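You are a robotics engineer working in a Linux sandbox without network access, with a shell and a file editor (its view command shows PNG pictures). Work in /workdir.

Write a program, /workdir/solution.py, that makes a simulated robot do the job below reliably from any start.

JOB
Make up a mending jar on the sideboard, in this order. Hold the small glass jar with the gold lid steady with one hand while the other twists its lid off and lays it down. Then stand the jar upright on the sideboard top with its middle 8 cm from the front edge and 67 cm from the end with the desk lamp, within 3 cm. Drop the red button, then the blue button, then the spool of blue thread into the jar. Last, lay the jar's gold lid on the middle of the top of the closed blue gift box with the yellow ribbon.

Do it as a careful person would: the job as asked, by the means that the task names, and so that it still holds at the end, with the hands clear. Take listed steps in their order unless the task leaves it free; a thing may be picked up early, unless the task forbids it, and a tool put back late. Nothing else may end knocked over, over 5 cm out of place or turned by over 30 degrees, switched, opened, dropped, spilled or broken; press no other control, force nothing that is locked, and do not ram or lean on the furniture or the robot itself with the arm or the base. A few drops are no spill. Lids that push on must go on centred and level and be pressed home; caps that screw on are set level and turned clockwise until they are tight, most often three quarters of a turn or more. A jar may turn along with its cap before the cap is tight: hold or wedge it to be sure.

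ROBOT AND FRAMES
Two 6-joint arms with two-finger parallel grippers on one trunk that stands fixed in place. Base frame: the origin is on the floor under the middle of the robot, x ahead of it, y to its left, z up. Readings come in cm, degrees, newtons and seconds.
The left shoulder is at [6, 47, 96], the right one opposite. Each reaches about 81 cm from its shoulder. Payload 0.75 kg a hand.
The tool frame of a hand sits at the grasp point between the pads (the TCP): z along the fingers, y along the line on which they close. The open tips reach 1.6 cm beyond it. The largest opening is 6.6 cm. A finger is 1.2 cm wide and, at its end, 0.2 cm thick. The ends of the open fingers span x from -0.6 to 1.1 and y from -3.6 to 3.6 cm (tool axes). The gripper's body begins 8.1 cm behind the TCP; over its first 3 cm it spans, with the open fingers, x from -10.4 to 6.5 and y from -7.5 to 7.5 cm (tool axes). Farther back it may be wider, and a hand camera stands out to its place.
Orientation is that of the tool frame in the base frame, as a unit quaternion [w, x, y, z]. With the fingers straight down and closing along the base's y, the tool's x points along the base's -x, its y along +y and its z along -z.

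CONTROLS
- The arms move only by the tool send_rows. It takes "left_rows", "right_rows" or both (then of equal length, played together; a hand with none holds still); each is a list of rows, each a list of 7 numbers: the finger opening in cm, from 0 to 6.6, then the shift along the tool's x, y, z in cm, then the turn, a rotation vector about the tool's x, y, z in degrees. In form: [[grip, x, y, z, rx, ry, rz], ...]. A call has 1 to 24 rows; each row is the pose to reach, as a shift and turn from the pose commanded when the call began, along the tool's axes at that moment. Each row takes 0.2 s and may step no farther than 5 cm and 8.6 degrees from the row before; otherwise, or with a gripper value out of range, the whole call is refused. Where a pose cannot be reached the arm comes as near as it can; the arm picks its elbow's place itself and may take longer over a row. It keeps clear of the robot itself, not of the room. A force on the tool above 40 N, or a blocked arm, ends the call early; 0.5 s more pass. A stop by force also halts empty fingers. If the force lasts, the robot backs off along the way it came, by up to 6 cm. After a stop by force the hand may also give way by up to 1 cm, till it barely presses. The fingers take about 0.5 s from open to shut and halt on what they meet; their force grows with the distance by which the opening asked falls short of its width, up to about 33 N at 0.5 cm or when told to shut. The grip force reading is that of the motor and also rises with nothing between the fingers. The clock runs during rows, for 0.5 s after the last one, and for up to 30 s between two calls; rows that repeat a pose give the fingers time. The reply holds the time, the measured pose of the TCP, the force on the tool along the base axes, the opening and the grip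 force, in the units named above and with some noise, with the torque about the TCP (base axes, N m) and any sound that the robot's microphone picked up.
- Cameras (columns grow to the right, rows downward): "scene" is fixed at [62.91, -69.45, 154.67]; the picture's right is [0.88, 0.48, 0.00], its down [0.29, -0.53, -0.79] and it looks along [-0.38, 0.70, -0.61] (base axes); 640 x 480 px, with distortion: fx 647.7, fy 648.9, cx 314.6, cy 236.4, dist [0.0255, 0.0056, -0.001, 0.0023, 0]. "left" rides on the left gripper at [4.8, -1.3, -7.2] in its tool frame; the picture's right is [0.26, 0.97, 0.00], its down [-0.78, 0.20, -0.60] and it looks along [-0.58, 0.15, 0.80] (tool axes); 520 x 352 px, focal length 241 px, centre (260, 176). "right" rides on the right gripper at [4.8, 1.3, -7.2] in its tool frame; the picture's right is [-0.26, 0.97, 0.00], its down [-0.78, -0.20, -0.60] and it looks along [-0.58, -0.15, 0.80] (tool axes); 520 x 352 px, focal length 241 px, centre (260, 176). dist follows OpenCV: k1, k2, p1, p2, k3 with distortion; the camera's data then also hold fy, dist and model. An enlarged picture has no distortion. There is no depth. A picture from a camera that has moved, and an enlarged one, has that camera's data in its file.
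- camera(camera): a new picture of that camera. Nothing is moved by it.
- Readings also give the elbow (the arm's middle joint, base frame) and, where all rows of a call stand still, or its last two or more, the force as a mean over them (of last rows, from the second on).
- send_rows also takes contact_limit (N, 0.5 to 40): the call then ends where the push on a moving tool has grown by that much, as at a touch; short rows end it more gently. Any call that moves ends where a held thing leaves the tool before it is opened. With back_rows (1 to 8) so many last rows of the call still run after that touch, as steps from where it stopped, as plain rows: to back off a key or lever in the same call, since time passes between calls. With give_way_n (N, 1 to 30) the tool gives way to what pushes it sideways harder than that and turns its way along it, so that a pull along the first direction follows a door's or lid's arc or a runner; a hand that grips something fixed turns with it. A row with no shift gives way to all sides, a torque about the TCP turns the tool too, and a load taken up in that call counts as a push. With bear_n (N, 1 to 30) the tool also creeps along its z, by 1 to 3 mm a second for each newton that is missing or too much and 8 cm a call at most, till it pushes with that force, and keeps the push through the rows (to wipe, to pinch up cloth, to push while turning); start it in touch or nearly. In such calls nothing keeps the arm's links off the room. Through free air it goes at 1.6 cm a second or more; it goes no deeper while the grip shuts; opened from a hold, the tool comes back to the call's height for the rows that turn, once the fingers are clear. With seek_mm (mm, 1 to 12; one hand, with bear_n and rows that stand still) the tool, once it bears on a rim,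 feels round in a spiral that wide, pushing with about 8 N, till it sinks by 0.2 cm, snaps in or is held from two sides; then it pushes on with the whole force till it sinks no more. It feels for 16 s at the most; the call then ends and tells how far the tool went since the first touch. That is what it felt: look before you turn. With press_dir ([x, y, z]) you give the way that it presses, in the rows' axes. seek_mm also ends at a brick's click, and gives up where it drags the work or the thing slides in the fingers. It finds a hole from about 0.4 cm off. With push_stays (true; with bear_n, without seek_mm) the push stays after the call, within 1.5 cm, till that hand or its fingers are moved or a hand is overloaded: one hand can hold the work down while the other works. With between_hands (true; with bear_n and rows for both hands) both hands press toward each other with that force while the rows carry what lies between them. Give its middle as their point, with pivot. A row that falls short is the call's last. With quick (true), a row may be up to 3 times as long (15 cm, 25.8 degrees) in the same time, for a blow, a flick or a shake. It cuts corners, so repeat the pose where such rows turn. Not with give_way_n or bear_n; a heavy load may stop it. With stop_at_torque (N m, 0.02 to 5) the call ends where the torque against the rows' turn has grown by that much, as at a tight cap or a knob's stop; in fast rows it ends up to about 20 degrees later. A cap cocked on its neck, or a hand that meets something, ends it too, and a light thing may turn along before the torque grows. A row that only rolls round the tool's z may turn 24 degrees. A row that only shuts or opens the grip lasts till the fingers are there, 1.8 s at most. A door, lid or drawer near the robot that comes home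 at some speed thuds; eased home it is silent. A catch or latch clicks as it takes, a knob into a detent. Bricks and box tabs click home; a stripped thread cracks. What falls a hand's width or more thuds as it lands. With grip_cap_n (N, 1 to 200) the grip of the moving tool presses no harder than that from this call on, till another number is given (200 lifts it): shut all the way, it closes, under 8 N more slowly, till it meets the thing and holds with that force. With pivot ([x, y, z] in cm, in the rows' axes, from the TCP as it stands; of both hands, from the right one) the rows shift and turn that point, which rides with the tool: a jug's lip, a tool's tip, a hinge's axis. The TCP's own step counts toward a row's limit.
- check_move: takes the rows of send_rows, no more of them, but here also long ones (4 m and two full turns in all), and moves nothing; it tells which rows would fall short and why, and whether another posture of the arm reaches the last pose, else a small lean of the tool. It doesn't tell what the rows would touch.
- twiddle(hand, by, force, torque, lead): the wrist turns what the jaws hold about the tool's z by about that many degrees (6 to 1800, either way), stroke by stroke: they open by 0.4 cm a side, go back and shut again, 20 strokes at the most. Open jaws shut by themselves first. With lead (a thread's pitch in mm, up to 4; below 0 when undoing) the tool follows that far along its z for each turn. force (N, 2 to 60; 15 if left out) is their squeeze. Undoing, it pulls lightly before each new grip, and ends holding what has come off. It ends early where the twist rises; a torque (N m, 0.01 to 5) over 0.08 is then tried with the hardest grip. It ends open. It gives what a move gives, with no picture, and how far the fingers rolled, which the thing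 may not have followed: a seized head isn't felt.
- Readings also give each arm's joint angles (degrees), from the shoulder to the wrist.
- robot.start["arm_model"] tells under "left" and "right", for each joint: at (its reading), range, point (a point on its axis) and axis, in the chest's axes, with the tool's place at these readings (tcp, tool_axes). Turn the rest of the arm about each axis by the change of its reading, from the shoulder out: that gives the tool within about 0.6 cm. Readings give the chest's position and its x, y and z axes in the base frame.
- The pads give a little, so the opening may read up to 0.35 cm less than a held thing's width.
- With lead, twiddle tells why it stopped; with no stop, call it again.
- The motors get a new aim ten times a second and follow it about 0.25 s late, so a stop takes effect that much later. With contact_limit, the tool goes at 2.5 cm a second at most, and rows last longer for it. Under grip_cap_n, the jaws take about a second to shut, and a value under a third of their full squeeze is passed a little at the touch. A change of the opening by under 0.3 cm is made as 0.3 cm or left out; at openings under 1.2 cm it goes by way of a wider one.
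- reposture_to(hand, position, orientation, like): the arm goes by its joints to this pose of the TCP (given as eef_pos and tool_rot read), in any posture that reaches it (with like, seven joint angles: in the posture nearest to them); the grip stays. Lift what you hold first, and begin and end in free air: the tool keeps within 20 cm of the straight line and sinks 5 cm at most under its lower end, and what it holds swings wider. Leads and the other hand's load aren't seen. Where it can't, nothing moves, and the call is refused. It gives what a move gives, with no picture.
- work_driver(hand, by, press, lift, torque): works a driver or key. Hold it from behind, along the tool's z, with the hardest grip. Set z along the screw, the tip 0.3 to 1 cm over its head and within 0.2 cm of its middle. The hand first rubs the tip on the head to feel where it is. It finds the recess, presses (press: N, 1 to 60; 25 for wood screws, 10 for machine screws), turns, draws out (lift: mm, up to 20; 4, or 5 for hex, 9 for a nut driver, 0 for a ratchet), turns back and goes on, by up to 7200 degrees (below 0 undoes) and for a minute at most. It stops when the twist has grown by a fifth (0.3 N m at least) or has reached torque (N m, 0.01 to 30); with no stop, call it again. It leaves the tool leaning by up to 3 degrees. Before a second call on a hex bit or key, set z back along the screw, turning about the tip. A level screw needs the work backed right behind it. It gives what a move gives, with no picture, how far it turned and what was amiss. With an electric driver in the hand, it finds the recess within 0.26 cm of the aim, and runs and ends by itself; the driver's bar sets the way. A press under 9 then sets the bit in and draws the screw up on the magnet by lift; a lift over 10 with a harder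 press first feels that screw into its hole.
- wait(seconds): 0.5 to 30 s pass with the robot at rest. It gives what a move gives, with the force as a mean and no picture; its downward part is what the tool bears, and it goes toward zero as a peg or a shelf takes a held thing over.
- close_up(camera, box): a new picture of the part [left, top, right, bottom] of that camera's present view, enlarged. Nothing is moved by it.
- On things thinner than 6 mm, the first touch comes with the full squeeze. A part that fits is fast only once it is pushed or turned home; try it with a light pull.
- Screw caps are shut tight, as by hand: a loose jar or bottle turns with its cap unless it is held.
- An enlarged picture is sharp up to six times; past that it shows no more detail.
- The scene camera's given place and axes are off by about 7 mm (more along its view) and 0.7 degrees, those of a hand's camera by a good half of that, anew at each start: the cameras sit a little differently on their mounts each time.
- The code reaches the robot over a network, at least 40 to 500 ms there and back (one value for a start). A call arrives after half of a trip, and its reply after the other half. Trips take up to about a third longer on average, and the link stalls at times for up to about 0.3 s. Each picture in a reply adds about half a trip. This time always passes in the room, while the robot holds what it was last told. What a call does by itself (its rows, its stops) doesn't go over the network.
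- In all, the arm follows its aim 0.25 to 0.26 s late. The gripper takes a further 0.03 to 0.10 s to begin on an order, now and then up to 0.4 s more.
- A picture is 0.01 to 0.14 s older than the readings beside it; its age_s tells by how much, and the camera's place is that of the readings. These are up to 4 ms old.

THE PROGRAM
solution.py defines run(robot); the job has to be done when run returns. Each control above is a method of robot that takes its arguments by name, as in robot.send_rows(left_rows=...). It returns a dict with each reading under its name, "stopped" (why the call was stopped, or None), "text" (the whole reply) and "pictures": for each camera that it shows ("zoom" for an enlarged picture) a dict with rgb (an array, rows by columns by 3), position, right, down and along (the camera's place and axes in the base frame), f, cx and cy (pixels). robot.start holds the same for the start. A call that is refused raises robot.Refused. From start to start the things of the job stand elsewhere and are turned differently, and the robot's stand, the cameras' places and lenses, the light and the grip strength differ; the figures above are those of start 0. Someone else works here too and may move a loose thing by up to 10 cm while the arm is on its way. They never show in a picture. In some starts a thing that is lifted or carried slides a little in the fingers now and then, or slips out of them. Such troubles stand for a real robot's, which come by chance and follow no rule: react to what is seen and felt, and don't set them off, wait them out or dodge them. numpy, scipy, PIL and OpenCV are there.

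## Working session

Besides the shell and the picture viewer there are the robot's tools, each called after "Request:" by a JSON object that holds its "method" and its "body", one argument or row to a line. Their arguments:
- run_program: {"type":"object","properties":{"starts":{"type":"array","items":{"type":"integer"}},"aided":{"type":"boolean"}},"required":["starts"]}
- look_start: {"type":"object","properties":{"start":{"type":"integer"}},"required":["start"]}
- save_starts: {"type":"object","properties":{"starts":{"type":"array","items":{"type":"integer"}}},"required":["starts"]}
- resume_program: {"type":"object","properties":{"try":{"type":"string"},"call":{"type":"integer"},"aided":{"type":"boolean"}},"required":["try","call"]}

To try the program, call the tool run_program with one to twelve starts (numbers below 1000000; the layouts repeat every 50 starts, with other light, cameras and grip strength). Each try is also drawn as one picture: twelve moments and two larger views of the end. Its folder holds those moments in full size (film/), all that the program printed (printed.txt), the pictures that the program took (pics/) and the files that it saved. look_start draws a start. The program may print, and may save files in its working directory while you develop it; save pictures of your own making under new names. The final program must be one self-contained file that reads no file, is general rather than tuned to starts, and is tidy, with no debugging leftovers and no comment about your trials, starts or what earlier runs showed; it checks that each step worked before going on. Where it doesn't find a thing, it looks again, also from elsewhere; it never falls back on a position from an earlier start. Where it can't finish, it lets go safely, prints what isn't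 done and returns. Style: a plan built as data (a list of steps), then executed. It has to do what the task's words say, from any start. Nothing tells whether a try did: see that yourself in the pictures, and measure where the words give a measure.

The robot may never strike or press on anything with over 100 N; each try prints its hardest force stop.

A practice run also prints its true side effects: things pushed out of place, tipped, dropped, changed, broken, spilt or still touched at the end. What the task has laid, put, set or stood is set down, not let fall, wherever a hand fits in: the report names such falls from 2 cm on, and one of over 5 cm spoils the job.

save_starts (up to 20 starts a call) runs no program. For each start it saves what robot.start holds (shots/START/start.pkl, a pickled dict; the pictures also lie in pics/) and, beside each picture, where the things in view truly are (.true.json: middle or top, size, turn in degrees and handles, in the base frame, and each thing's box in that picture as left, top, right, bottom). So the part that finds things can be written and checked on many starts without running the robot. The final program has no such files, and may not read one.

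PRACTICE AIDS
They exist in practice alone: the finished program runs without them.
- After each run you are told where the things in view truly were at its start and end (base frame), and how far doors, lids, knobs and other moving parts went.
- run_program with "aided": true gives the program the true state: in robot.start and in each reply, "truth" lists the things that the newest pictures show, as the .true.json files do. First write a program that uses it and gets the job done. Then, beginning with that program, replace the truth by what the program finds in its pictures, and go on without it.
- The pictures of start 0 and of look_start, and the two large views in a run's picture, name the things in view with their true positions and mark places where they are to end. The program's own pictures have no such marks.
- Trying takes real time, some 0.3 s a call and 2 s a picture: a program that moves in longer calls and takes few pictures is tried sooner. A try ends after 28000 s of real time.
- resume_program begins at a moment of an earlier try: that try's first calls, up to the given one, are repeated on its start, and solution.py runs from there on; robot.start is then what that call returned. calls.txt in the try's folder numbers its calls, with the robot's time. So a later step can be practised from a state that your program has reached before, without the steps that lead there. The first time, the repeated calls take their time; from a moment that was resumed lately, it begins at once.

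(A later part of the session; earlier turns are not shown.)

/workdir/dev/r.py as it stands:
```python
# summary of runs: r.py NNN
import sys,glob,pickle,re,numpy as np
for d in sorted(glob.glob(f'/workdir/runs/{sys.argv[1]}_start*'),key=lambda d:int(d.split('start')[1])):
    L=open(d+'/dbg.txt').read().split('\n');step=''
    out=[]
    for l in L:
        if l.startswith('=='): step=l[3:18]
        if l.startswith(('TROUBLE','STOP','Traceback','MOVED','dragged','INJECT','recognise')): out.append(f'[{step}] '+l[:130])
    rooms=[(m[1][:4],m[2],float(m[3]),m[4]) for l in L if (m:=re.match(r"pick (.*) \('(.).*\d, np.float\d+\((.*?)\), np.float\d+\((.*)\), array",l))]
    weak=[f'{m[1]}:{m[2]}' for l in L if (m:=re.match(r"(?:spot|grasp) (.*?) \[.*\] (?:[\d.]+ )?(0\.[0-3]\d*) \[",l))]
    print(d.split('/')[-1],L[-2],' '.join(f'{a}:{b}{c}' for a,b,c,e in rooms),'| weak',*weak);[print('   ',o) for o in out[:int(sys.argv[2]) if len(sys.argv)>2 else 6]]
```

Request:
{"method": "run_program", "body": {
  "starts": [30,31,32,33,34,35,36,37,38,39],
  "aided": true
}}

```text
start 30: the program ran to its end; ended at 460 s after 315 calls; force stops 0; side effects: none; picture: runs/053_start30/film.png
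truly, at the start (base frame, cm): small honey jar middle [45.0, 18.0, 95.5], turned -90.0 degrees; coat button middle [44.9, 3.5, 80.2], turned -169.0 degrees; jar small top [45.0, 18.0, 92.7], turned -90.0 degrees; coat button middle [37.4, -4.7, 80.2], turned 152.0 degrees; thread spool middle [46.1, -12.0, 82.1], turned -16.0 degrees; small honey jar lid middle [45.0, 18.0, 98.2], turned -90.0 degrees; gift box lid middle [45.0, 18.0, 89.7], turned -90.0 degrees; one pound fifty till key middle [41.0, -47.0, 93.4], slid to -0.0 (shut 0.0, open 0.4); fifty pence till key middle [41.0, -41.4, 93.4], slid to -0.0 (shut 0.0, open 0.4); clear till key middle [41.0, -52.6, 93.4], slid to -0.0 (shut 0.0, open 0.4); twenty pence till key middle [41.0, -35.8, 93.4], slid to -0.0 (shut 0.0, open 0.4); cash till key middle [41.0, -58.2, 93.4], slid to -0.0 (shut 0.0, open 0.4); shop till middle [48.0, -47.0, 90.2], turned -90.0 degrees; till drawer middle [42.6, -47.0, 83.2], slid to 0.0 (shut 0.0, open 15.0); gift box middle [45.0, 18.0, 84.8], turned -90.0 degrees; coin middle [34.0, -23.0, 80.1], turned -90.0 degrees
truly, at the end (base frame, cm): small honey jar middle [37.2, 4.1, 83.2], turned -49.0 degrees; sideboard top top [49.8, 1.0, 80.0], turned -90.0 degrees; coat button middle [37.5, 4.4, 80.6], turned -169.0 degrees; jar small top [37.2, 4.1, 80.4], turned -49.0 degrees; coat button middle [37.8, 5.0, 81.1], turned 151.0 degrees; thread spool middle [37.6, 4.3, 83.5], turned -2.0 degrees; small honey jar lid middle [45.4, 17.6, 92.9], turned 132.0 degrees; gift box lid middle [45.0, 17.9, 89.7], turned -90.0 degrees; twenty pence till key middle [41.0, -35.8, 93.4], slid to -0.0 (shut 0.0, open 0.4); fifty pence till key middle [41.0, -41.4, 93.4], slid to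 -0.0 (shut 0.0, open 0.4); one pound fifty till key middle [41.0, -47.0, 93.4], slid to -0.0 (shut 0.0, open 0.4); clear till key middle [41.0, -52.6, 93.4], slid to -0.0 (shut 0.0, open 0.4); coin middle [34.0, -23.0, 80.1], turned -90.0 degrees; coin middle [36.0, -19.0, 80.1], turned -90.0 degrees; coin middle [34.0, -15.0, 80.1], turned -90.0 degrees; till drawer middle [42.6, -47.0, 83.2], slid to 0.0 (shut 0.0, open 15.0)
truly, parts that move: one pound fifty till key slides from 0 (shut) to 4 (open) mm: -0 at the start, -0 to -0 on the way, -0 at the end; fifty pence till key slides from 0 (shut) to 4 (open) mm: -0 at the start, -0 to -0 on the way, -0 at the end; clear till key slides from 0 (shut) to 4 (open) mm: -0 at the start, -0 to -0 on the way, -0 at the end; twenty pence till key slides from 0 (shut) to 4 (open) mm: -0 at the start, -0 to -0 on the way, -0 at the end; cash till key slides from 0 (shut) to 4 (open) mm: -0 at the start, -0 to -0 on the way, -0 at the end; till drawer slides from 0 (shut) to 150 (open) mm: 0 at the start, 0 to 0 on the way, 0 at the end; desk lamp switch slides from 0 (shut) to 2 (open) mm: -0 at the start, -0 to -0 on the way, -0 at the end; cash box key turns from 0 (shut) to 90 (open) degrees: 0 at the start, 0 to 0 on the way, 0 at the end

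start 31: the program ran to its end; ended at 454 s after 249 calls; force stops 0; side effects: none; picture: runs/053_start31/film.png
truly, at the start (base frame, cm): small honey jar middle [40.0, 8.0, 95.5], turned -90.0 degrees; sideboard top top [44.8, -9.0, 80.0], turned -90.0 degrees; coat button middle [37.4, -18.3, 80.2], turned -121.0 degrees; jar small top [40.0, 8.0, 92.7], turned -90.0 degrees; coat button middle [41.1, -1.7, 80.2], turned -5.0 degrees; thread spool middle [31.8, -15.2, 82.1], turned -11.0 degrees; small honey jar lid middle [40.0, 8.0, 98.2], turned -90.0 degrees; gift box lid middle [40.0, 8.0, 89.7], turned -90.0 degrees; gift box middle [40.0, 8.0, 84.8], turned -90.0 degrees; cash box key middle [43.9, -18.1, 83.6], turned to 0.0 degrees (shut 0.0, open 90.0); coin middle [31.0, -21.0, 80.1], turned -90.0 degrees; coin middle [29.0, -25.0, 80.1], turned -90.0 degrees; desk lamp plug middle [64.8, 32.0, 100.0], turned -90.0 degrees; cash box lid middle [52.8, -18.0, 87.6], turned to -0.0 degrees (shut 0.0, open 105.0); coin middle [31.0, -29.0, 80.1], turned -90.0 degrees; twenty pence till key middle [36.0, -45.8, 93.4], slid to -0.0 (shut 0.0, open 0.4)
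truly, at the end (base frame, cm): small honey jar middle [32.1, -6.3, 83.2], turned -111.0 degrees; sideboard top top [44.8, -9.0, 80.0], turned -90.0 degrees; coat button middle [32.3, -6.4, 80.6], turned -103.0 degrees; jar small top [32.1, -6.3, 80.4], turned -111.0 degrees; coat button middle [32.9, -6.8, 81.1], turned -5.0 degrees; thread spool middle [32.5, -6.5, 83.5], turned -11.0 degrees; small honey jar lid middle [40.2, 8.0, 92.9], turned -130.0 degrees; gift box lid middle [40.0, 8.0, 89.7], turned -90.0 degrees; twenty pence till key middle [36.0, -45.8, 93.4], slid to -0.0 (shut 0.0, open 0.4); fifty pence till key middle [36.0, -51.4, 93.4], slid to -0.0 (shut 0.0, open 0.4); coin middle [29.0, -33.0, 80.1], turned -90.0 degrees; coin middle [29.0, -25.0, 80.1], turned -90.0 degrees; coin middle [31.0, -29.0, 80.1], turned -90.0 degrees; one pound fifty till key middle [36.0, -57.0, 93.4], slid to -0.0 (shut 0.0, open 0.4); coin middle [31.0, -21.0, 80.1], turned -90.0 degrees; cash box key middle [43.9, -18.1, 83.6], turned to 0.0 degrees (shut 0.0, open 90.0)
truly, parts that move: cash box key turns from 0 (shut) to 90 (open) degrees: 0 at the start, 0 to 0 on the way, 0 at the end; cash box lid turns from 0 (shut) to 105 (open) degrees: -0 at the start, -0 to -0 on the way, -0 at the end; twenty pence till key slides from 0 (shut) to 4 (open) mm: -0 at the start, -0 to -0 on the way, -0 at the end; fifty pence till key slides from 0 (shut) to 4 (open) mm: -0 at the start, -0 to -0 on the way, -0 at the end; one pound fifty till key slides from 0 (shut) to 4 (open) mm: -0 at the start, -0 to -0 on the way, -0 at the end; clear till key slides from 0 (shut) to 4 (open) mm: -0 at the start, -0 to -0 on the way, -0 at the end; desk lamp switch slides from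 0 (shut) to 2 (open) mm: -0 at the start, -0 to -0 on the way, -0 at the end; top sideboard drawer slides from 0 (shut) to 308 (open) mm: 0 at the start, 0 to 0 on the way, 0 at the end

start 32: the program ran to its end; ended at 487 s after 310 calls; force stops 0; side effects: none; picture: runs/053_start32/film.png
truly, at the start (base frame, cm): small honey jar middle [45.0, 8.0, 95.5], turned -90.0 degrees; sideboard top top [49.8, -9.0, 80.0], turned -90.0 degrees; coat button middle [43.3, -1.8, 80.2], turned -159.0 degrees; jar small top [45.0, 8.0, 92.7], turned -90.0 degrees; coat button middle [42.5, -22.5, 80.2], turned -154.0 degrees; thread spool middle [43.5, -10.1, 82.1], turned -10.0 degrees; small honey jar lid middle [45.0, 8.0, 98.2], turned -90.0 degrees; gift box lid middle [45.0, 8.0, 89.7], turned -90.0 degrees; gift box middle [45.0, 8.0, 84.8], turned -90.0 degrees; coin middle [36.0, -21.0, 80.1], turned -90.0 degrees; coin middle [34.0, -25.0, 80.1], turned -90.0 degrees; cash box key middle [48.9, -18.1, 83.6], turned to 0.0 degrees (shut 0.0, open 90.0); coin middle [36.0, -29.0, 80.1], turned -90.0 degrees; cash box lid middle [57.7, -18.0, 87.6], turned to -0.0 degrees (shut 0.0, open 105.0); coin middle [34.0, -33.0, 80.1], turned -90.0 degrees
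truly, at the end (base frame, cm): small honey jar middle [37.0, -6.0, 83.2], turned -99.0 degrees; sideboard top top [49.8, -9.0, 80.0], turned -90.0 degrees; coat button middle [37.1, -6.2, 80.6], turned 144.0 degrees; jar small top [37.0, -6.0, 80.4], turned -99.0 degrees; coat button middle [36.9, -5.9, 81.1], turned -145.0 degrees; thread spool middle [36.9, -5.5, 83.5], turned 0.0 degrees; small honey jar lid middle [45.3, 8.1, 92.9], turned 141.0 degrees; gift box lid middle [45.1, 8.0, 89.7], turned -90.0 degrees; twenty pence till key middle [41.0, -45.8, 93.4], slid to -0.0 (shut 0.0, open 0.4); fifty pence till key middle [41.0, -51.4, 93.4], slid to -0.0 (shut 0.0, open 0.4); coin middle [34.0, -33.0, 80.1], turned -90.0 degrees; coin middle [34.0, -25.0, 80.1], turned -90.0 degrees; coin middle [36.0, -29.0, 80.1], turned -90.0 degrees; one pound fifty till key middle [41.0, -57.0, 93.4], slid to -0.0 (shut 0.0, open 0.4); coin middle [36.0, -21.0, 80.1], turned -90.0 degrees; clear till key middle [41.0, -62.6, 93.4], slid to -0.0 (shut 0.0, open 0.4)
truly, parts that move: cash box key turns from 0 (shut) to 90 (open) degrees: 0 at the start, 0 to 0 on the way, 0 at the end; cash box lid turns from 0 (shut) to 105 (open) degrees: -0 at the start, -0 to -0 on the way, -0 at the end; twenty pence till key slides from 0 (shut) to 4 (open) mm: -0 at the start, -0 to -0 on the way, -0 at the end; fifty pence till key slides from 0 (shut) to 4 (open) mm: -0 at the start, -0 to -0 on the way, -0 at the end; one pound fifty till key slides from 0 (shut) to 4 (open) mm: -0 at the start, -0 to -0 on the way, -0 at the end; clear till key slides from 0 (shut) to 4 (open) mm: -0 at the start, -0 to -0 on the way, -0 at the end; desk lamp switch slides from 0 (shut)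 to 2 (open) mm: -0 at the start, -0 to -0 on the way, -0 at the end; top sideboard drawer slides from 0 (shut) to 308 (open) mm: 0 at the start, 0 to 0 on the way, 0 at the end
see that the small things can be got at: the red button is not where it was

start 33: the program ran to its end; ended at 512 s after 294 calls; force stops 0; side effects: none; picture: runs/053_start33/film.png
truly, at the start (base frame, cm): small honey jar middle [45.0, 13.0, 95.5], turned -90.0 degrees; sideboard top top [49.8, -4.0, 80.0], turned -90.0 degrees; coat button middle [31.0, -2.0, 80.2], turned 26.0 degrees; jar small top [45.0, 13.0, 92.7], turned -90.0 degrees; coat button middle [30.1, -16.2, 80.2], turned -88.0 degrees; thread spool middle [45.8, -16.3, 82.1], turned -126.0 degrees; small honey jar lid middle [45.0, 13.0, 98.2], turned -90.0 degrees; gift box lid middle [45.0, 13.0, 89.7], turned -90.0 degrees; fifty pence till key middle [41.0, -46.4, 93.4], slid to -0.0 (shut 0.0, open 0.4); one pound fifty till key middle [41.0, -52.0, 93.4], slid to -0.0 (shut 0.0, open 0.4); twenty pence till key middle [41.0, -40.8, 93.4], slid to -0.0 (shut 0.0, open 0.4); clear till key middle [41.0, -57.6, 93.4], slid to -0.0 (shut 0.0, open 0.4); cash till key middle [41.0, -63.2, 93.4], slid to -0.0 (shut 0.0, open 0.4); shop till middle [48.0, -52.0, 90.2], turned -90.0 degrees; till drawer middle [42.6, -52.0, 83.2], slid to 0.0 (shut 0.0, open 15.0); gift box middle [45.0, 13.0, 84.8], turned -90.0 degrees
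truly, at the end (base frame, cm): small honey jar middle [38.0, -1.1, 83.2], turned -61.0 degrees; sideboard top top [49.8, -4.0, 80.0], turned -90.0 degrees; jar small top [38.0, -1.1, 80.4], turned -61.0 degrees; coat button middle [38.6, -1.4, 81.1], turned -88.0 degrees; thread spool middle [38.4, -1.5, 83.5], turned -141.0 degrees; small honey jar lid middle [45.1, 12.8, 92.9], turned 89.0 degrees; gift box lid middle [45.0, 13.0, 89.7], turned -90.0 degrees; twenty pence till key middle [41.0, -40.8, 93.4], slid to -0.0 (shut 0.0, open 0.4); fifty pence till key middle [41.0, -46.4, 93.4], slid to -0.0 (shut 0.0, open 0.4); one pound fifty till key middle [41.0, -52.0, 93.4], slid to -0.0 (shut 0.0, open 0.4); coin middle [34.0, -28.0, 80.1], turned -90.0 degrees; coin middle [36.0, -24.0, 80.1], turned -90.0 degrees; coin middle [34.0, -20.0, 80.1], turned -90.0 degrees; clear till key middle [41.0, -57.6, 93.4], slid to -0.0 (shut 0.0, open 0.4); coin middle [36.0, -16.0, 80.1], turned -90.0 degrees
truly, parts that move: fifty pence till key slides from 0 (shut) to 4 (open) mm: -0 at the start, -0 to -0 on the way, -0 at the end; one pound fifty till key slides from 0 (shut) to 4 (open) mm: -0 at the start, -0 to -0 on the way, -0 at the end; twenty pence till key slides from 0 (shut) to 4 (open) mm: -0 at the start, -0 to -0 on the way, -0 at the end; clear till key slides from 0 (shut) to 4 (open) mm: -0 at the start, -0 to -0 on the way, -0 at the end; cash till key slides from 0 (shut) to 4 (open) mm: -0 at the start, -0 to -0 on the way, -0 at the end; till drawer slides from 0 (shut) to 150 (open) mm: 0 at the start, 0 to 0 on the way, 0 at the end; desk lamp switch slides from 0 (shut) to 2 (open) mm: -0 at the start, -0 to -0 on the way, -0 at the end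; cash box key turns from 0 (shut) to 90 (open) degrees: 0 at the start, 0 to 0 on the way, 0 at the end

start 34: the program ran to its end; ended at 558 s after 334 calls; force stops 0; side effects: none; picture: runs/053_start34/film.png
truly, at the start (base frame, cm): small honey jar middle [40.0, 18.0, 95.5], turned -90.0 degrees; sideboard top top [44.8, 1.0, 80.0], turned -90.0 degrees; coat button middle [48.9, 8.1, 80.2], turned 61.0 degrees; coat button middle [36.3, -14.3, 80.2], turned -147.0 degrees; thread spool middle [40.8, -5.0, 82.1], turned 81.0 degrees; small honey jar lid middle [40.0, 18.0, 98.2], turned -90.0 degrees; gift box lid middle [40.0, 18.0, 89.7], turned -90.0 degrees; one pound fifty till key middle [36.0, -47.0, 93.4], slid to -0.0 (shut 0.0, open 0.4); clear till key middle [36.0, -52.6, 93.4], slid to -0.0 (shut 0.0, open 0.4); fifty pence till key middle [36.0, -41.4, 93.4], slid to -0.0 (shut 0.0, open 0.4); cash till key middle [36.0, -58.2, 93.4], slid to -0.0 (shut 0.0, open 0.4); twenty pence till key middle [36.0, -35.8, 93.4], slid to -0.0 (shut 0.0, open 0.4); shop till middle [43.0, -47.0, 90.2], turned -90.0 degrees; till drawer middle [37.6, -47.0, 83.2], slid to 0.0 (shut 0.0, open 15.0); gift box middle [40.0, 18.0, 84.8], turned -90.0 degrees; desk lamp plug middle [64.8, 42.0, 100.0], turned -90.0 degrees
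truly, at the end (base frame, cm): small honey jar middle [31.9, 3.7, 83.2], turned -113.0 degrees; sideboard top top [44.8, 1.0, 80.0], turned -90.0 degrees; coat button middle [32.0, 3.6, 80.6], turned 51.0 degrees; jar small top [31.9, 3.7, 80.4], turned -113.0 degrees; coat button middle [32.5, 4.1, 81.1], turned -148.0 degrees; thread spool middle [32.2, 3.7, 83.5], turned 36.0 degrees; small honey jar lid middle [40.3, 17.8, 92.9], turned 42.0 degrees; gift box lid middle [40.1, 17.6, 89.7], turned -88.0 degrees; twenty pence till key middle [36.0, -35.8, 93.4], slid to -0.0 (shut 0.0, open 0.4); fifty pence till key middle [36.0, -41.4, 93.4], slid to -0.0 (shut 0.0, open 0.4); one pound fifty till key middle [36.0, -47.0, 93.4], slid to -0.0 (shut 0.0, open 0.4); clear till key middle [36.0, -52.6, 93.4], slid to -0.0 (shut 0.0, open 0.4); coin middle [29.0, -23.0, 80.1], turned -90.0 degrees; cash till key middle [36.0, -58.2, 93.4], slid to -0.0 (shut 0.0, open 0.4); coin middle [31.0, -19.0, 80.1], turned -90.0 degrees; till drawer middle [37.6, -47.0, 83.2], slid to 0.0 (shut 0.0, open 15.0)
truly, parts that move: one pound fifty till key slides from 0 (shut) to 4 (open) mm: -0 at the start, -0 to -0 on the way, -0 at the end; clear till key slides from 0 (shut) to 4 (open) mm: -0 at the start, -0 to -0 on the way, -0 at the end; fifty pence till key slides from 0 (shut) to 4 (open) mm: -0 at the start, -0 to -0 on the way, -0 at the end; cash till key slides from 0 (shut) to 4 (open) mm: -0 at the start, -0 to -0 on the way, -0 at the end; twenty pence till key slides from 0 (shut) to 4 (open) mm: -0 at the start, -0 to -0 on the way, -0 at the end; till drawer slides from 0 (shut) to 150 (open) mm: 0 at the start, 0 to 0 on the way, 0 at the end; desk lamp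 switch slides from 0 (shut) to 2 (open) mm: -0 at the start, -0 to -0 on the way, -0 at the end; cash box lid turns from 0 (shut) to 105 (open) degrees: -0 at the start, -0 to -0 on the way, -0 at the end

start 35: the program ran to its end; ended at 547 s after 329 calls; force stops 0; side effects: none; picture: runs/053_start35/film.png
truly, at the start (base frame, cm): small honey jar middle [40.0, 18.0, 95.5], turned -90.0 degrees; sideboard top top [44.8, 1.0, 80.0], turned -90.0 degrees; coat button middle [40.4, 6.8, 80.2], turned 179.0 degrees; jar small top [40.0, 18.0, 92.7], turned -90.0 degrees; coat button middle [37.2, -9.6, 80.2], turned -124.0 degrees; thread spool middle [25.5, -6.4, 82.1], turned 97.0 degrees; small honey jar lid middle [40.0, 18.0, 98.2], turned -90.0 degrees; gift box lid middle [40.0, 18.0, 89.7], turned -90.0 degrees; one pound fifty till key middle [36.0, -47.0, 93.4], slid to -0.0 (shut 0.0, open 0.4); fifty pence till key middle [36.0, -41.4, 93.4], slid to -0.0 (shut 0.0, open 0.4); clear till key middle [36.0, -52.6, 93.4], slid to -0.0 (shut 0.0, open 0.4); twenty pence till key middle [36.0, -35.8, 93.4], slid to -0.0 (shut 0.0, open 0.4); cash till key middle [36.0, -58.2, 93.4], slid to -0.0 (shut 0.0, open 0.4); shop till middle [43.0, -47.0, 90.2], turned -90.0 degrees; till drawer middle [37.6, -47.0, 83.2], slid to 0.0 (shut 0.0, open 15.0); gift box middle [40.0, 18.0, 84.8], turned -90.0 degrees
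truly, at the end (base frame, cm): small honey jar middle [32.1, 4.1, 83.2], turned -103.0 degrees; sideboard top top [44.8, 1.0, 80.0], turned -90.0 degrees; coat button middle [32.0, 4.6, 80.6], turned -33.0 degrees; jar small top [32.1, 4.1, 80.4], turned -103.0 degrees; coat button middle [32.3, 4.1, 81.1], turned -113.0 degrees; thread spool middle [32.1, 4.2, 83.5], turned 105.0 degrees; small honey jar lid middle [40.2, 17.8, 92.9], turned 60.0 degrees; gift box lid middle [40.1, 17.9, 89.7], turned -90.0 degrees; twenty pence till key middle [36.0, -35.8, 93.4], slid to -0.0 (shut 0.0, open 0.4); fifty pence till key middle [36.0, -41.4, 93.4], slid to -0.0 (shut 0.0, open 0.4); one pound fifty till key middle [36.0, -47.0, 93.4], slid to -0.0 (shut 0.0, open 0.4); clear till key middle [36.0, -52.6, 93.4], slid to -0.0 (shut 0.0, open 0.4); coin middle [29.0, -23.0, 80.1], turned -90.0 degrees; coin middle [31.0, -19.0, 80.1], turned -90.0 degrees; till drawer middle [37.6, -47.0, 83.2], slid to 0.0 (shut 0.0, open 15.0); coin middle [29.0, -15.0, 80.1], turned -90.0 degrees
truly, parts that move: one pound fifty till key slides from 0 (shut) to 4 (open) mm: -0 at the start, -0 to -0 on the way, -0 at the end; fifty pence till key slides from 0 (shut) to 4 (open) mm: -0 at the start, -0 to -0 on the way, -0 at the end; clear till key slides from 0 (shut) to 4 (open) mm: -0 at the start, -0 to -0 on the way, -0 at the end; twenty pence till key slides from 0 (shut) to 4 (open) mm: -0 at the start, -0 to -0 on the way, -0 at the end; cash till key slides from 0 (shut) to 4 (open) mm: -0 at the start, -0 to -0 on the way, -0 at the end; till drawer slides from 0 (shut) to 150 (open) mm: 0 at the start, 0 to 0 on the way, 0 at the end; cash box key turns from 0 (shut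) to 90 (open) degrees: 0 at the start, 0 to 0 on the way, 0 at the end; cash box lid turns from 0 (shut) to 105 (open) degrees: -0 at the start, -0 to -0 on the way, -0 at the end

start 36: the program ran to its end; ended at 525 s after 299 calls; force stops 0; side effects: none; picture: runs/053_start36/film.png
truly, at the start (base frame, cm): small honey jar middle [40.0, 18.0, 95.5], turned -90.0 degrees; sideboard top top [44.8, 1.0, 80.0], turned -90.0 degrees; coat button middle [39.1, 3.6, 80.2], turned 78.0 degrees; jar small top [40.0, 18.0, 92.7], turned -90.0 degrees; coat button middle [38.3, -9.9, 80.2], turned -92.0 degrees; thread spool middle [27.8, -8.0, 82.1], turned -90.0 degrees; small honey jar lid middle [40.0, 18.0, 98.2], turned -90.0 degrees; gift box lid middle [40.0, 18.0, 89.7], turned -90.0 degrees; one pound fifty till key middle [36.0, -47.0, 93.4], slid to -0.0 (shut 0.0, open 0.4); clear till key middle [36.0, -52.6, 93.4], slid to -0.0 (shut 0.0, open 0.4); fifty pence till key middle [36.0, -41.4, 93.4], slid to -0.0 (shut 0.0, open 0.4); cash till key middle [36.0, -58.2, 93.4], slid to -0.0 (shut 0.0, open 0.4); twenty pence till key middle [36.0, -35.8, 93.4], slid to -0.0 (shut 0.0, open 0.4); shop till middle [43.0, -47.0, 90.2], turned -90.0 degrees; till drawer middle [37.6, -47.0, 83.2], slid to 0.0 (shut 0.0, open 15.0); gift box middle [40.0, 18.0, 84.8], turned -90.0 degrees
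truly, at the end (base frame, cm): small honey jar middle [32.0, 4.3, 83.2], turned -100.0 degrees; sideboard top top [44.8, 1.0, 80.0], turned -90.0 degrees; jar small top [32.0, 4.3, 80.4], turned -100.0 degrees; coat button middle [31.6, 4.6, 81.1], turned -72.0 degrees; thread spool middle [32.1, 4.3, 83.5], turned -81.0 degrees; small honey jar lid middle [40.2, 17.8, 92.9], turned 61.0 degrees; gift box lid middle [40.1, 17.9, 89.7], turned -90.0 degrees; twenty pence till key middle [36.0, -35.8, 93.4], slid to -0.0 (shut 0.0, open 0.4); fifty pence till key middle [36.0, -41.4, 93.4], slid to -0.0 (shut 0.0, open 0.4); one pound fifty till key middle [36.0, -47.0, 93.4], slid to -0.0 (shut 0.0, open 0.4); clear till key middle [36.0, -52.6, 93.4], slid to -0.0 (shut 0.0, open 0.4); coin middle [29.0, -23.0, 80.1], turned -90.0 degrees; cash till key middle [36.0, -58.2, 93.4], slid to -0.0 (shut 0.0, open 0.4); coin middle [31.0, -19.0, 80.1], turned -90.0 degrees; coin middle [29.0, -15.0, 80.1], turned -90.0 degrees; till drawer middle [37.6, -47.0, 83.2], slid to 0.0 (shut 0.0, open 15.0)
truly, parts that move: one pound fifty till key slides from 0 (shut) to 4 (open) mm: -0 at the start, -0 to -0 on the way, -0 at the end; clear till key slides from 0 (shut) to 4 (open) mm: -0 at the start, -0 to -0 on the way, -0 at the end; fifty pence till key slides from 0 (shut) to 4 (open) mm: -0 at the start, -0 to -0 on the way, -0 at the end; cash till key slides from 0 (shut) to 4 (open) mm: -0 at the start, -0 to -0 on the way, -0 at the end; twenty pence till key slides from 0 (shut) to 4 (open) mm: -0 at the start, -0 to -0 on the way, -0 at the end; till drawer slides from 0 (shut) to 150 (open) mm: 0 at the start, 0 to 0 on the way, 0 at the end; desk lamp switch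 slides from 0 (shut) to 2 (open) mm: -0 at the start, -0 to -0 on the way, -0 at the end; cash box lid turns from 0 (shut) to 105 (open) degrees: -0 at the start, -0 to -0 on the way, -0 at the end

start 37: the program ran to its end; ended at 462 s after 260 calls; force stops 0; side effects: none; picture: runs/053_start37/film.png
truly, at the start (base frame, cm): small honey jar middle [45.0, 13.0, 95.5], turned -90.0 degrees; sideboard top top [49.8, -4.0, 80.0], turned -90.0 degrees; coat button middle [45.8, -10.3, 80.2], turned -46.0 degrees; jar small top [45.0, 13.0, 92.7], turned -90.0 degrees; coat button middle [39.4, -19.6, 80.2], turned -151.0 degrees; thread spool middle [30.8, 0.1, 82.1], turned -158.0 degrees; small honey jar lid middle [45.0, 13.0, 98.2], turned -90.0 degrees; gift box lid middle [45.0, 13.0, 89.7], turned -90.0 degrees; fifty pence till key middle [41.0, -46.4, 93.4], slid to -0.0 (shut 0.0, open 0.4); one pound fifty till key middle [41.0, -52.0, 93.4], slid to -0.0 (shut 0.0, open 0.4); twenty pence till key middle [41.0, -40.8, 93.4], slid to -0.0 (shut 0.0, open 0.4); clear till key middle [41.0, -57.6, 93.4], slid to -0.0 (shut 0.0, open 0.4); shop till middle [48.0, -52.0, 90.2], turned -90.0 degrees; till drawer middle [42.6, -52.0, 83.2], slid to 0.0 (shut 0.0, open 15.0); gift box middle [45.0, 13.0, 84.8], turned -90.0 degrees; coin middle [34.0, -28.0, 80.1], turned -90.0 degrees
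truly, at the end (base frame, cm): small honey jar middle [37.8, -1.1, 83.2], turned -116.0 degrees; sideboard top top [49.8, -4.0, 80.0], turned -90.0 degrees; coat button middle [37.7, -1.2, 80.6], turned -125.0 degrees; jar small top [37.8, -1.1, 80.4], turned -116.0 degrees; coat button middle [38.6, -1.7, 81.1], turned -172.0 degrees; thread spool middle [38.0, -1.0, 83.5], turned -152.0 degrees; small honey jar lid middle [45.1, 12.9, 92.9], turned 163.0 degrees; gift box lid middle [45.0, 13.0, 89.7], turned -90.0 degrees; twenty pence till key middle [41.0, -40.8, 93.4], slid to -0.0 (shut 0.0, open 0.4); fifty pence till key middle [41.0, -46.4, 93.4], slid to -0.0 (shut 0.0, open 0.4); one pound fifty till key middle [41.0, -52.0, 93.4], slid to -0.0 (shut 0.0, open 0.4); coin middle [34.0, -28.0, 80.1], turned -90.0 degrees; coin middle [36.0, -24.0, 80.1], turned -90.0 degrees; coin middle [34.0, -20.0, 80.1], turned -90.0 degrees; coin middle [36.0, -16.0, 80.1], turned -90.0 degrees
truly, parts that move: fifty pence till key slides from 0 (shut) to 4 (open) mm: -0 at the start, -0 to -0 on the way, -0 at the end; one pound fifty till key slides from 0 (shut) to 4 (open) mm: -0 at the start, -0 to -0 on the way, -0 at the end; twenty pence till key slides from 0 (shut) to 4 (open) mm: -0 at the start, -0 to -0 on the way, -0 at the end; clear till key slides from 0 (shut) to 4 (open) mm: -0 at the start, -0 to -0 on the way, -0 at the end; till drawer slides from 0 (shut) to 150 (open) mm: 0 at the start, 0 to 0 on the way, 0 at the end; desk lamp switch slides from 0 (shut) to 2 (open) mm: -0 at the start, -0 to -0 on the way, -0 at the end; cash box key turns from 0 (shut) to 90 (open) degrees: 0 at the start, 0 to 0 on the way, 0 at the end; cash box lid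 turns from 0 (shut) to 105 (open) degrees: -0 at the start, -0 to -0 on the way, -0 at the end
drop the red button into the jar: the red button has been moved

start 38: the program ran to its end; ended at 882 s after 415 calls; force stops 0; side effects: none; picture: runs/053_start38/film.png
truly, at the start (base frame, cm): small honey jar middle [45.0, 18.0, 95.5], turned -90.0 degrees; coat button middle [55.9, 11.6, 80.2], turned 38.0 degrees; jar small top [45.0, 18.0, 92.7], turned -90.0 degrees; coat button middle [34.0, -4.4, 80.2], turned 164.0 degrees; thread spool middle [30.0, 0.6, 82.1], turned 165.0 degrees; small honey jar lid middle [45.0, 18.0, 98.2], turned -90.0 degrees; gift box lid middle [45.0, 18.0, 89.7], turned -90.0 degrees; one pound fifty till key middle [41.0, -47.0, 93.4], slid to -0.0 (shut 0.0, open 0.4); clear till key middle [41.0, -52.6, 93.4], slid to -0.0 (shut 0.0, open 0.4); fifty pence till key middle [41.0, -41.4, 93.4], slid to -0.0 (shut 0.0, open 0.4); cash till key middle [41.0, -58.2, 93.4], slid to -0.0 (shut 0.0, open 0.4); twenty pence till key middle [41.0, -35.8, 93.4], slid to -0.0 (shut 0.0, open 0.4); shop till middle [48.0, -47.0, 90.2], turned -90.0 degrees; till drawer middle [42.6, -47.0, 83.2], slid to 0.0 (shut 0.0, open 15.0); gift box middle [45.0, 18.0, 84.8], turned -90.0 degrees; coin middle [34.0, -23.0, 80.1], turned -90.0 degrees
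truly, at the end (base frame, cm): small honey jar middle [37.2, 3.8, 83.2], turned -109.0 degrees; sideboard top top [49.8, 1.0, 80.0], turned -90.0 degrees; coat button middle [37.3, 3.7, 80.6], turned -175.0 degrees; jar small top [37.2, 3.8, 80.4], turned -109.0 degrees; coat button middle [37.6, 4.1, 81.1], turned 158.0 degrees; thread spool middle [37.4, 4.1, 83.5], turned 172.0 degrees; small honey jar lid middle [45.1, 17.7, 92.9], turned 86.0 degrees; gift box lid middle [45.0, 17.9, 89.7], turned -90.0 degrees; twenty pence till key middle [41.0, -35.8, 93.4], slid to -0.0 (shut 0.0, open 0.4); fifty pence till key middle [41.0, -41.4, 93.4], slid to -0.0 (shut 0.0, open 0.4); one pound fifty till key middle [41.0, -47.0, 93.4], slid to -0.0 (shut 0.0, open 0.4); clear till key middle [41.0, -52.6, 93.4], slid to -0.0 (shut 0.0, open 0.4); coin middle [34.0, -23.0, 80.1], turned -90.0 degrees; coin middle [36.0, -19.0, 80.1], turned -90.0 degrees; coin middle [34.0, -15.0, 80.1], turned -90.0 degrees; till drawer middle [42.6, -47.0, 83.2], slid to 0.0 (shut 0.0, open 15.0)
truly, parts that move: one pound fifty till key slides from 0 (shut) to 4 (open) mm: -0 at the start, -0 to -0 on the way, -0 at the end; clear till key slides from 0 (shut) to 4 (open) mm: -0 at the start, -0 to -0 on the way, -0 at the end; fifty pence till key slides from 0 (shut) to 4 (open) mm: -0 at the start, -0 to -0 on the way, -0 at the end; cash till key slides from 0 (shut) to 4 (open) mm: -0 at the start, -0 to -0 on the way, -0 at the end; twenty pence till key slides from 0 (shut) to 4 (open) mm: -0 at the start, -0 to -0 on the way, -0 at the end; till drawer slides from 0 (shut) to 150 (open) mm: 0 at the start, 0 to 0 on the way, 0 at the end; desk lamp switch slides from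 0 (shut) to 2 (open) mm: -0 at the start, -0 to -0 on the way, -0 at the end; cash box key turns from 0 (shut) to 90 (open) degrees: 0 at the start, 0 to 0 on the way, 0 at the end
drop the spool into the jar: the spool has been moved

start 39: the program ran to its end; ended at 461 s after 279 calls; force stops 0; side effects: none; picture: runs/053_start39/film.png
truly, at the start (base frame, cm): small honey jar middle [40.0, 18.0, 95.5], turned -90.0 degrees; sideboard top top [44.8, 1.0, 80.0], turned -90.0 degrees; coat button middle [50.4, 15.8, 80.2], turned -146.0 degrees; jar small top [40.0, 18.0, 92.7], turned -90.0 degrees; coat button middle [40.9, -15.9, 80.2], turned -136.0 degrees; thread spool middle [24.8, -3.0, 82.1], turned 1.0 degrees; small honey jar lid middle [40.0, 18.0, 98.2], turned -90.0 degrees; gift box lid middle [40.0, 18.0, 89.7], turned -90.0 degrees; one pound fifty till key middle [36.0, -47.0, 93.4], slid to -0.0 (shut 0.0, open 0.4); clear till key middle [36.0, -52.6, 93.4], slid to -0.0 (shut 0.0, open 0.4); fifty pence till key middle [36.0, -41.4, 93.4], slid to -0.0 (shut 0.0, open 0.4); cash till key middle [36.0, -58.2, 93.4], slid to -0.0 (shut 0.0, open 0.4); twenty pence till key middle [36.0, -35.8, 93.4], slid to -0.0 (shut 0.0, open 0.4); shop till middle [43.0, -47.0, 90.2], turned -90.0 degrees; till drawer middle [37.6, -47.0, 83.2], slid to 0.0 (shut 0.0, open 15.0); gift box middle [40.0, 18.0, 84.8], turned -90.0 degrees
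truly, at the end (base frame, cm): small honey jar middle [32.1, 3.4, 83.2], turned -62.0 degrees; sideboard top top [44.8, 1.0, 80.0], turned -90.0 degrees; coat button middle [32.1, 3.5, 80.6], turned -146.0 degrees; jar small top [32.1, 3.4, 80.4], turned -62.0 degrees; coat button middle [32.3, 3.9, 81.1], turned -86.0 degrees; thread spool middle [32.0, 3.6, 83.5], turned 12.0 degrees; small honey jar lid middle [40.1, 17.7, 92.9], turned 97.0 degrees; gift box lid middle [40.1, 17.9, 89.7], turned -90.0 degrees; twenty pence till key middle [36.0, -35.8, 93.4], slid to -0.0 (shut 0.0, open 0.4); fifty pence till key middle [36.0, -41.4, 93.4], slid to -0.0 (shut 0.0, open 0.4); one pound fifty till key middle [36.0, -47.0, 93.4], slid to -0.0 (shut 0.0, open 0.4); clear till key middle [36.0, -52.6, 93.4], slid to -0.0 (shut 0.0, open 0.4); coin middle [29.0, -23.0, 80.1], turned -90.0 degrees; coin middle [31.0, -19.0, 80.1], turned -90.0 degrees; coin middle [29.0, -15.0, 80.1], turned -90.0 degrees; till drawer middle [37.6, -47.0, 83.2], slid to 0.0 (shut 0.0, open 15.0)
truly, parts that move: one pound fifty till key slides from 0 (shut) to 4 (open) mm: -0 at the start, -0 to -0 on the way, -0 at the end; clear till key slides from 0 (shut) to 4 (open) mm: -0 at the start, -0 to -0 on the way, -0 at the end; fifty pence till key slides from 0 (shut) to 4 (open) mm: -0 at the start, -0 to -0 on the way, -0 at the end; cash till key slides from 0 (shut) to 4 (open) mm: -0 at the start, -0 to -0 on the way, -0 at the end; twenty pence till key slides from 0 (shut) to 4 (open) mm: -0 at the start, -0 to -0 on the way, -0 at the end; till drawer slides from 0 (shut) to 150 (open) mm: 0 at the start, 0 to 0 on the way, 0 at the end; desk lamp switch slides from 0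 (shut) to 2 (open) mm: -0 at the start, -0 to -0 on the way, -0 at the end; cash box lid turns from 0 (shut) to 105 (open) degrees: -0 at the start, -0 to -0 on the way, -0 at the end
```

```bash
cd /workdir; python3 dev/r.py 053 | cut -c1-200 | head -40; awk '/== drop the red/{f=1} /== drop the blue/{f=0} f' runs/053_start38/dbg.txt | grep -v -E "settle|  level|leaning|travel" | cut -c1-170 | head -60; tail -1 runs/053_start38/dbg.txt; echo; awk '/== see that/{f=1} /== hold the/{f=0} f' runs/053_start32/dbg.txt | grep -v -E "settle|  level|leaning|travel" | cut -c1-170 | head -30
```

```text
053_start30 cpu 61 calls 315 red :r2.6 clos:l1.7 jar:r1.2 red :r1.2 blue:r4.0 spoo:r1.3 lid:r1.9 lid:l1.7 | weak
053_start31 cpu 55 calls 249 clos:l1.5 jar:r1.2 red :r1.6 blue:r0.9 spoo:r2.5 lid:r2.0 | weak
053_start32 cpu 75 calls 310 red :r1.3 red :r1.7 clos:l1.5 jar:r1.3 red :l1.6 blue:r1.7 spoo:r1.7 lid:r1.9 | weak red button:0.0
    [see that the sm] TROUBLE the red button is not where it was 53
    [see that the sm] recognise red button [37.55 -8.54 80.  ] [0. 0. 1.] [0. 1. 1. 1.] [([37.6, -8.8], 80.0, 0), ([42.5, -22.5], 80.0, 0)]
053_start33 cpu 56 calls 294 clos:l1.8 jar:r1.1 red :r1.7 blue:r4.7 spoo:r1.2 lid:r1.7 lid:l1.7 | weak
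053_start34 cpu 102 calls 334 clos:l1.6 jar:r1.3 red :l0.4 blue:r1.7 spoo:l1.1 lid:r1.9 lid:l1.6 | weak jar:0.35
053_start35 cpu 83 calls 329 red :r1.5 clos:l1.6 jar:r1.1 red :r1.6 blue:r2.7 spoo:l2.4 lid:r1.8 lid:l1.6 | weak spool:0.39
053_start36 cpu 62 calls 299 clos:l1.6 jar:r1.2 red :l0.7 blue:r2.3 spoo:l4.6 lid:r1.6 lid:l1.9 | weak
053_start37 cpu 53 calls 260 clos:l1.6 jar:r1.2 red :r1.1 red :r1.5 blue:r1.6 spoo:l1.6 lid:r1.8 | weak
    [drop the red bu] TROUBLE the red button has been moved 132
053_start38 cpu 258 calls 415 clos:l1.6 jar:r1.1 red :l1.1 blue:r1.8 spoo:r2.6 spoo:r5.0 lid:r1.6 lid:l1.8 | weak red button:0.24 red button:0.31 jar:0.38
    [drop the spool ] TROUBLE the spool has been moved 321
053_start39 cpu 61 calls 279 clos:l1.7 jar:r1.1 red :l0.5 blue:r1.5 spoo:l1.8 lid:r1.6 lid:l1.8 | weak
== drop the red button into the jar 127
touch plan ('left', array([-0.25, -0.64, -0.73]), np.float64(1.395416066868495), np.float64(1.0967593099845057)) -inf
spot red button [55.36 11.78 80.  ] [-0.09  0.24  0.  ] 0.83 [([55.9, 11.6], 80.0, 0), ([34.0, -4.4], 80.0, 0)]
spot red button [55.35 11.82 80.  ] [-0.01  0.03  0.  ] 0.45 [([55.9, 11.6], 80.0, 0), ([34.0, -4.4], 80.0, 0)]
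   touch 0.35 [-0.09 -0.02 -0.15]
   touch 0.75 [ 0.18 -0.11 -0.18]
wiped [ 0.57  0.29 -0.06] [0.99 1.21 0.  ]
clings red button 0.0 0.0 0.0 1.05
spot red button [55.96 11.98 80.  ] [-0.28 -0.    0.  ] 0.24 [([56.5, 11.9], 80.0, 0), ([34.0, -4.4], 80.0, 0)]
touch plan ('left', array([-0.22, -0.63, -0.75]), np.float64(1.5950560420632678), np.float64(1.0875165196437089)) -inf
spot red button [55.94 12.07 80.  ] [-0.02  0.1   0.  ] 0.78 [([56.5, 11.9], 80.0, 0), ([34.0, -4.4], 80.0, 0)]
spot red button [55.92 12.08 80.  ] [-0.02  0.    0.  ] 0.44 [([56.5, 11.9], 80.0, 0), ([34.0, -4.4], 80.0, 0)]
   touch 0.35 [ 0.04 -0.07 -0.15]
   touch 0.75 [ 0.08 -0.16 -0.18]
wiped [ 0.59  0.68 -0.08] [1.11 1.6  0.  ]
clings red button 0.17 0.17 0.49 1.13
spot red button [56.23 12.58 80.  ] [-0.46  0.03  0.  ] 0.31 [([56.8, 12.5], 80.0, 0), ([34.0, -4.4], 80.0, 0)]
touch plan ('left', array([-0.21, -0.62, -0.75]), np.float64(1.6241255716346403), np.float64(1.061561913488529)) -inf
spot red button [56.24 12.7  80.  ] [0.01 0.12 0.  ] 0.78 [([56.8, 12.5], 80.0, 0), ([34.0, -4.4], 80.0, 0)]
spot red button [56.21 12.74 80.  ] [-0.04  0.04  0.  ] 0.46 [([56.8, 12.5], 80.0, 0), ([34.0, -4.4], 80.0, 0)]
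   touch 0.35 [ 0.05  0.05 -0.14]
   touch 0.75 [ 0.19 -0.1  -0.2 ]
wiped [ 0.63 -0.24 -0.07] [1.04 0.2  0.  ]
clings red button 0.45 0.42 0.42 1.35
spot red button [56.89 12.67 80.  ] [-0.19  0.3   0.  ] 0.8 [([57.4, 12.5], 80.0, 0), ([34.0, -4.4], 80.0, 0)]
touch plan ('left', array([-0.17, -0.62, -0.77]), np.float64(1.6115262036130726), np.float64(1.0171635004392137)) -inf
spot red button [57.04 12.63 80.  ] [ 0.15 -0.03  0.  ] 0.88 [([57.4, 12.5], 80.0, 0), ([34.0, -4.4], 80.0, 0)]
spot red button [57.06 12.66 80.  ] [0.02 0.02 0.  ] 0.85 [([57.4, 12.5], 80.0, 0), ([34.0, -4.4], 80.0, 0)]
   touch 0.35 [ 0.21 -0.09  0.58]
clings red button 0.65 0.61 0.55 2.07
spot red button [57.22 12.67 80.  ] [-0.28  0.2   0.  ] 0.95 [([57.6, 12.5], 80.0, 0), ([34.0, -4.4], 80.0, 0)]
touch plan ('left', array([-0.17, -0.67, -0.72]), np.float64(1.6491037469676453), np.float64(1.0404563781105793)) -inf
spot red button [57.16 12.62 80.  ] [-0.05 -0.05  0.  ] 0.88 [([57.6, 12.5], 80.0, 0), ([34.0, -4.4], 80.0, 0)]
spot red button [57.19 12.68 80.  ] [0.03 0.06 0.  ] 0.65 [([57.6, 12.5], 80.0, 0), ([34.0, -4.4], 80.0, 0)]
   touch 0.35 [ 0.08 -0.05  0.2 ]
wiped [-0.74  2.42 -0.31] [-1.81  8.7   0.  ]
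wiped [-1.28  5.98 -0.28] [-1.81  8.7   0.  ]
wiped [-1.93  8.82 -0.28] [-1.81  8.7   0.  ]
clings red button 0.73 0.64 0.3 2.15
spot red button [54.97 21.5  80.  ] [-0.31 -0.06  0.  ] 0.93 [([55.4, 21.4], 80.0, 0), ([34.0, -4.4], 80.0, 0)]
pick red button ('left', array([55.37, 22.18, 81.33]), np.float64(40.0), 3.6, np.float64(1.1), np.float64(1.64), array([0.17, 0.3 , 0.94]))
spot red button [54.86 21.48 80.  ] [-0.11 -0.02  0.  ] 0.92 [([55.4, 21.4], 80.0, 0), ([34.0, -4.4], 80.0, 0)]
spot red button [54.89 21.48 80.  ] [ 0.03 -0.    0.  ] 0.98 [([55.4, 21.4], 80.0, 0), ([34.0, -4.4], 80.0, 0)]
   touch 0.35 [ 0.12 -0.13  0.1 ]
width 2.64 [ 0.08 -0.18  0.01]
lift [0.7 0.  2. ] [0. 0. 0. 0.]
grasp red button [ 0.02 -0.01 -0.1 ] 0.0 0.62 [55.73 21.51 82.45] [([56.2, 21.4], 82.4, 0), ([34.0, -4.4], 80.0, 0)]
release red button (array([36.05,  3.21, 89.26]), np.float64(1.6), np.float64(0.72), array([-0.56, -0.32,  0.77]))
grasp red button [-0.08  0.02  0.03] 0.0 0.65 [36.65  3.33 88.09] [([37.1, 3.4], 88.1, 1), ([34.0, -4.4], 80.0, 0)]
spot jar [36.73  3.74 80.  ] [0.13 0.19 0.  ] 0.38 [([37.2, 3.8], 80.0, 0)]
spot jar [36.71  3.72 80.  ] [-0.02 -0.02  0.  ] 0.93 [([37.2, 3.8], 80.0, 0)]
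in jar red button 0.511
cpu 258 calls 415

== see that the small things can be got at 43
ahead red button 0.53
pick red button ('right', array([43.11, -1.68, 81.75]), np.float64(28.0), 4.4, np.float64(1.3), np.float64(0.5), array([-0.16, -0.44,  0.88]))
spot red button [43.11 -1.64 80.  ] [-0.07 -0.13  0.  ] 1.0 [([43.3, -1.8], 80.0, 0), ([42.5, -22.5], 80.0, 0)]
spot red button [43.11 -1.64 80.  ] [0. 0. 0.] 0.0 [([37.6, -8.8], 80.0, 0), ([42.5, -22.5], 80.0, 0)]
TROUBLE the red button is not where it was 53
== see that the small things can be got at 53
recognise red button [37.55 -8.54 80.  ] [0. 0. 1.] [0. 1. 1. 1.] [([37.6, -8.8], 80.0, 0), ([42.5, -22.5], 80.0, 0)]
ahead red button -inf
pick red button ('right', array([37.75, -8.45, 81.6 ]), np.float64(4.0), 4.4, np.float64(1.7), np.float64(0.15), array([-0.06, -0.03,  1.  ]))
spot red button [37.47 -8.65 80.  ] [-0.08 -0.11  0.  ] 1.0 [([37.6, -8.8], 80.0, 0), ([42.5, -22.5], 80.0, 0)]
spot red button [37.47 -8.64 80.  ] [-0.    0.01  0.  ] 1.0 [([37.6, -8.8], 80.0, 0), ([42.5, -22.5], 80.0, 0)]
   touch 0.35 [ 0.05  0.03 -0.06]
width 2.66 [ 0.17 -0.15 -0.05]
lift [0. 0. 2.] [0. 0. 0. 0.]
grasp red button [ 0.12  0.04 -0.06] 0.0 0.68 [37.32 -8.61 82.22] [([37.5, -8.8], 82.2, 0), ([42.5, -22.5], 80.0, 0)]
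release red button (array([33.03, -0.31, 81.5 ]), np.float64(1.9), np.float64(0.24), array([-0.07,  0.  ,  1.  ]))
grasp red button [-0.01  0.    0.03] 0.0 0.67 [32.57 -0.18 81.97] [([32.9, -0.4], 82.0, 0), ([42.5, -22.5], 80.0, 0)]
   touch 0.35 [0.08 0.03 0.02]
clings red button 1.0 1.0 0.06 1.22
spot red button [32.77 -0.18 80.  ] [0.04 0.   0.  ] 1.0 [([33.1, -0.4], 80.0, 0), ([42.5, -22.5], 80.0, 0)]
ahead blue button 1.61
ahead spool 1.62
```

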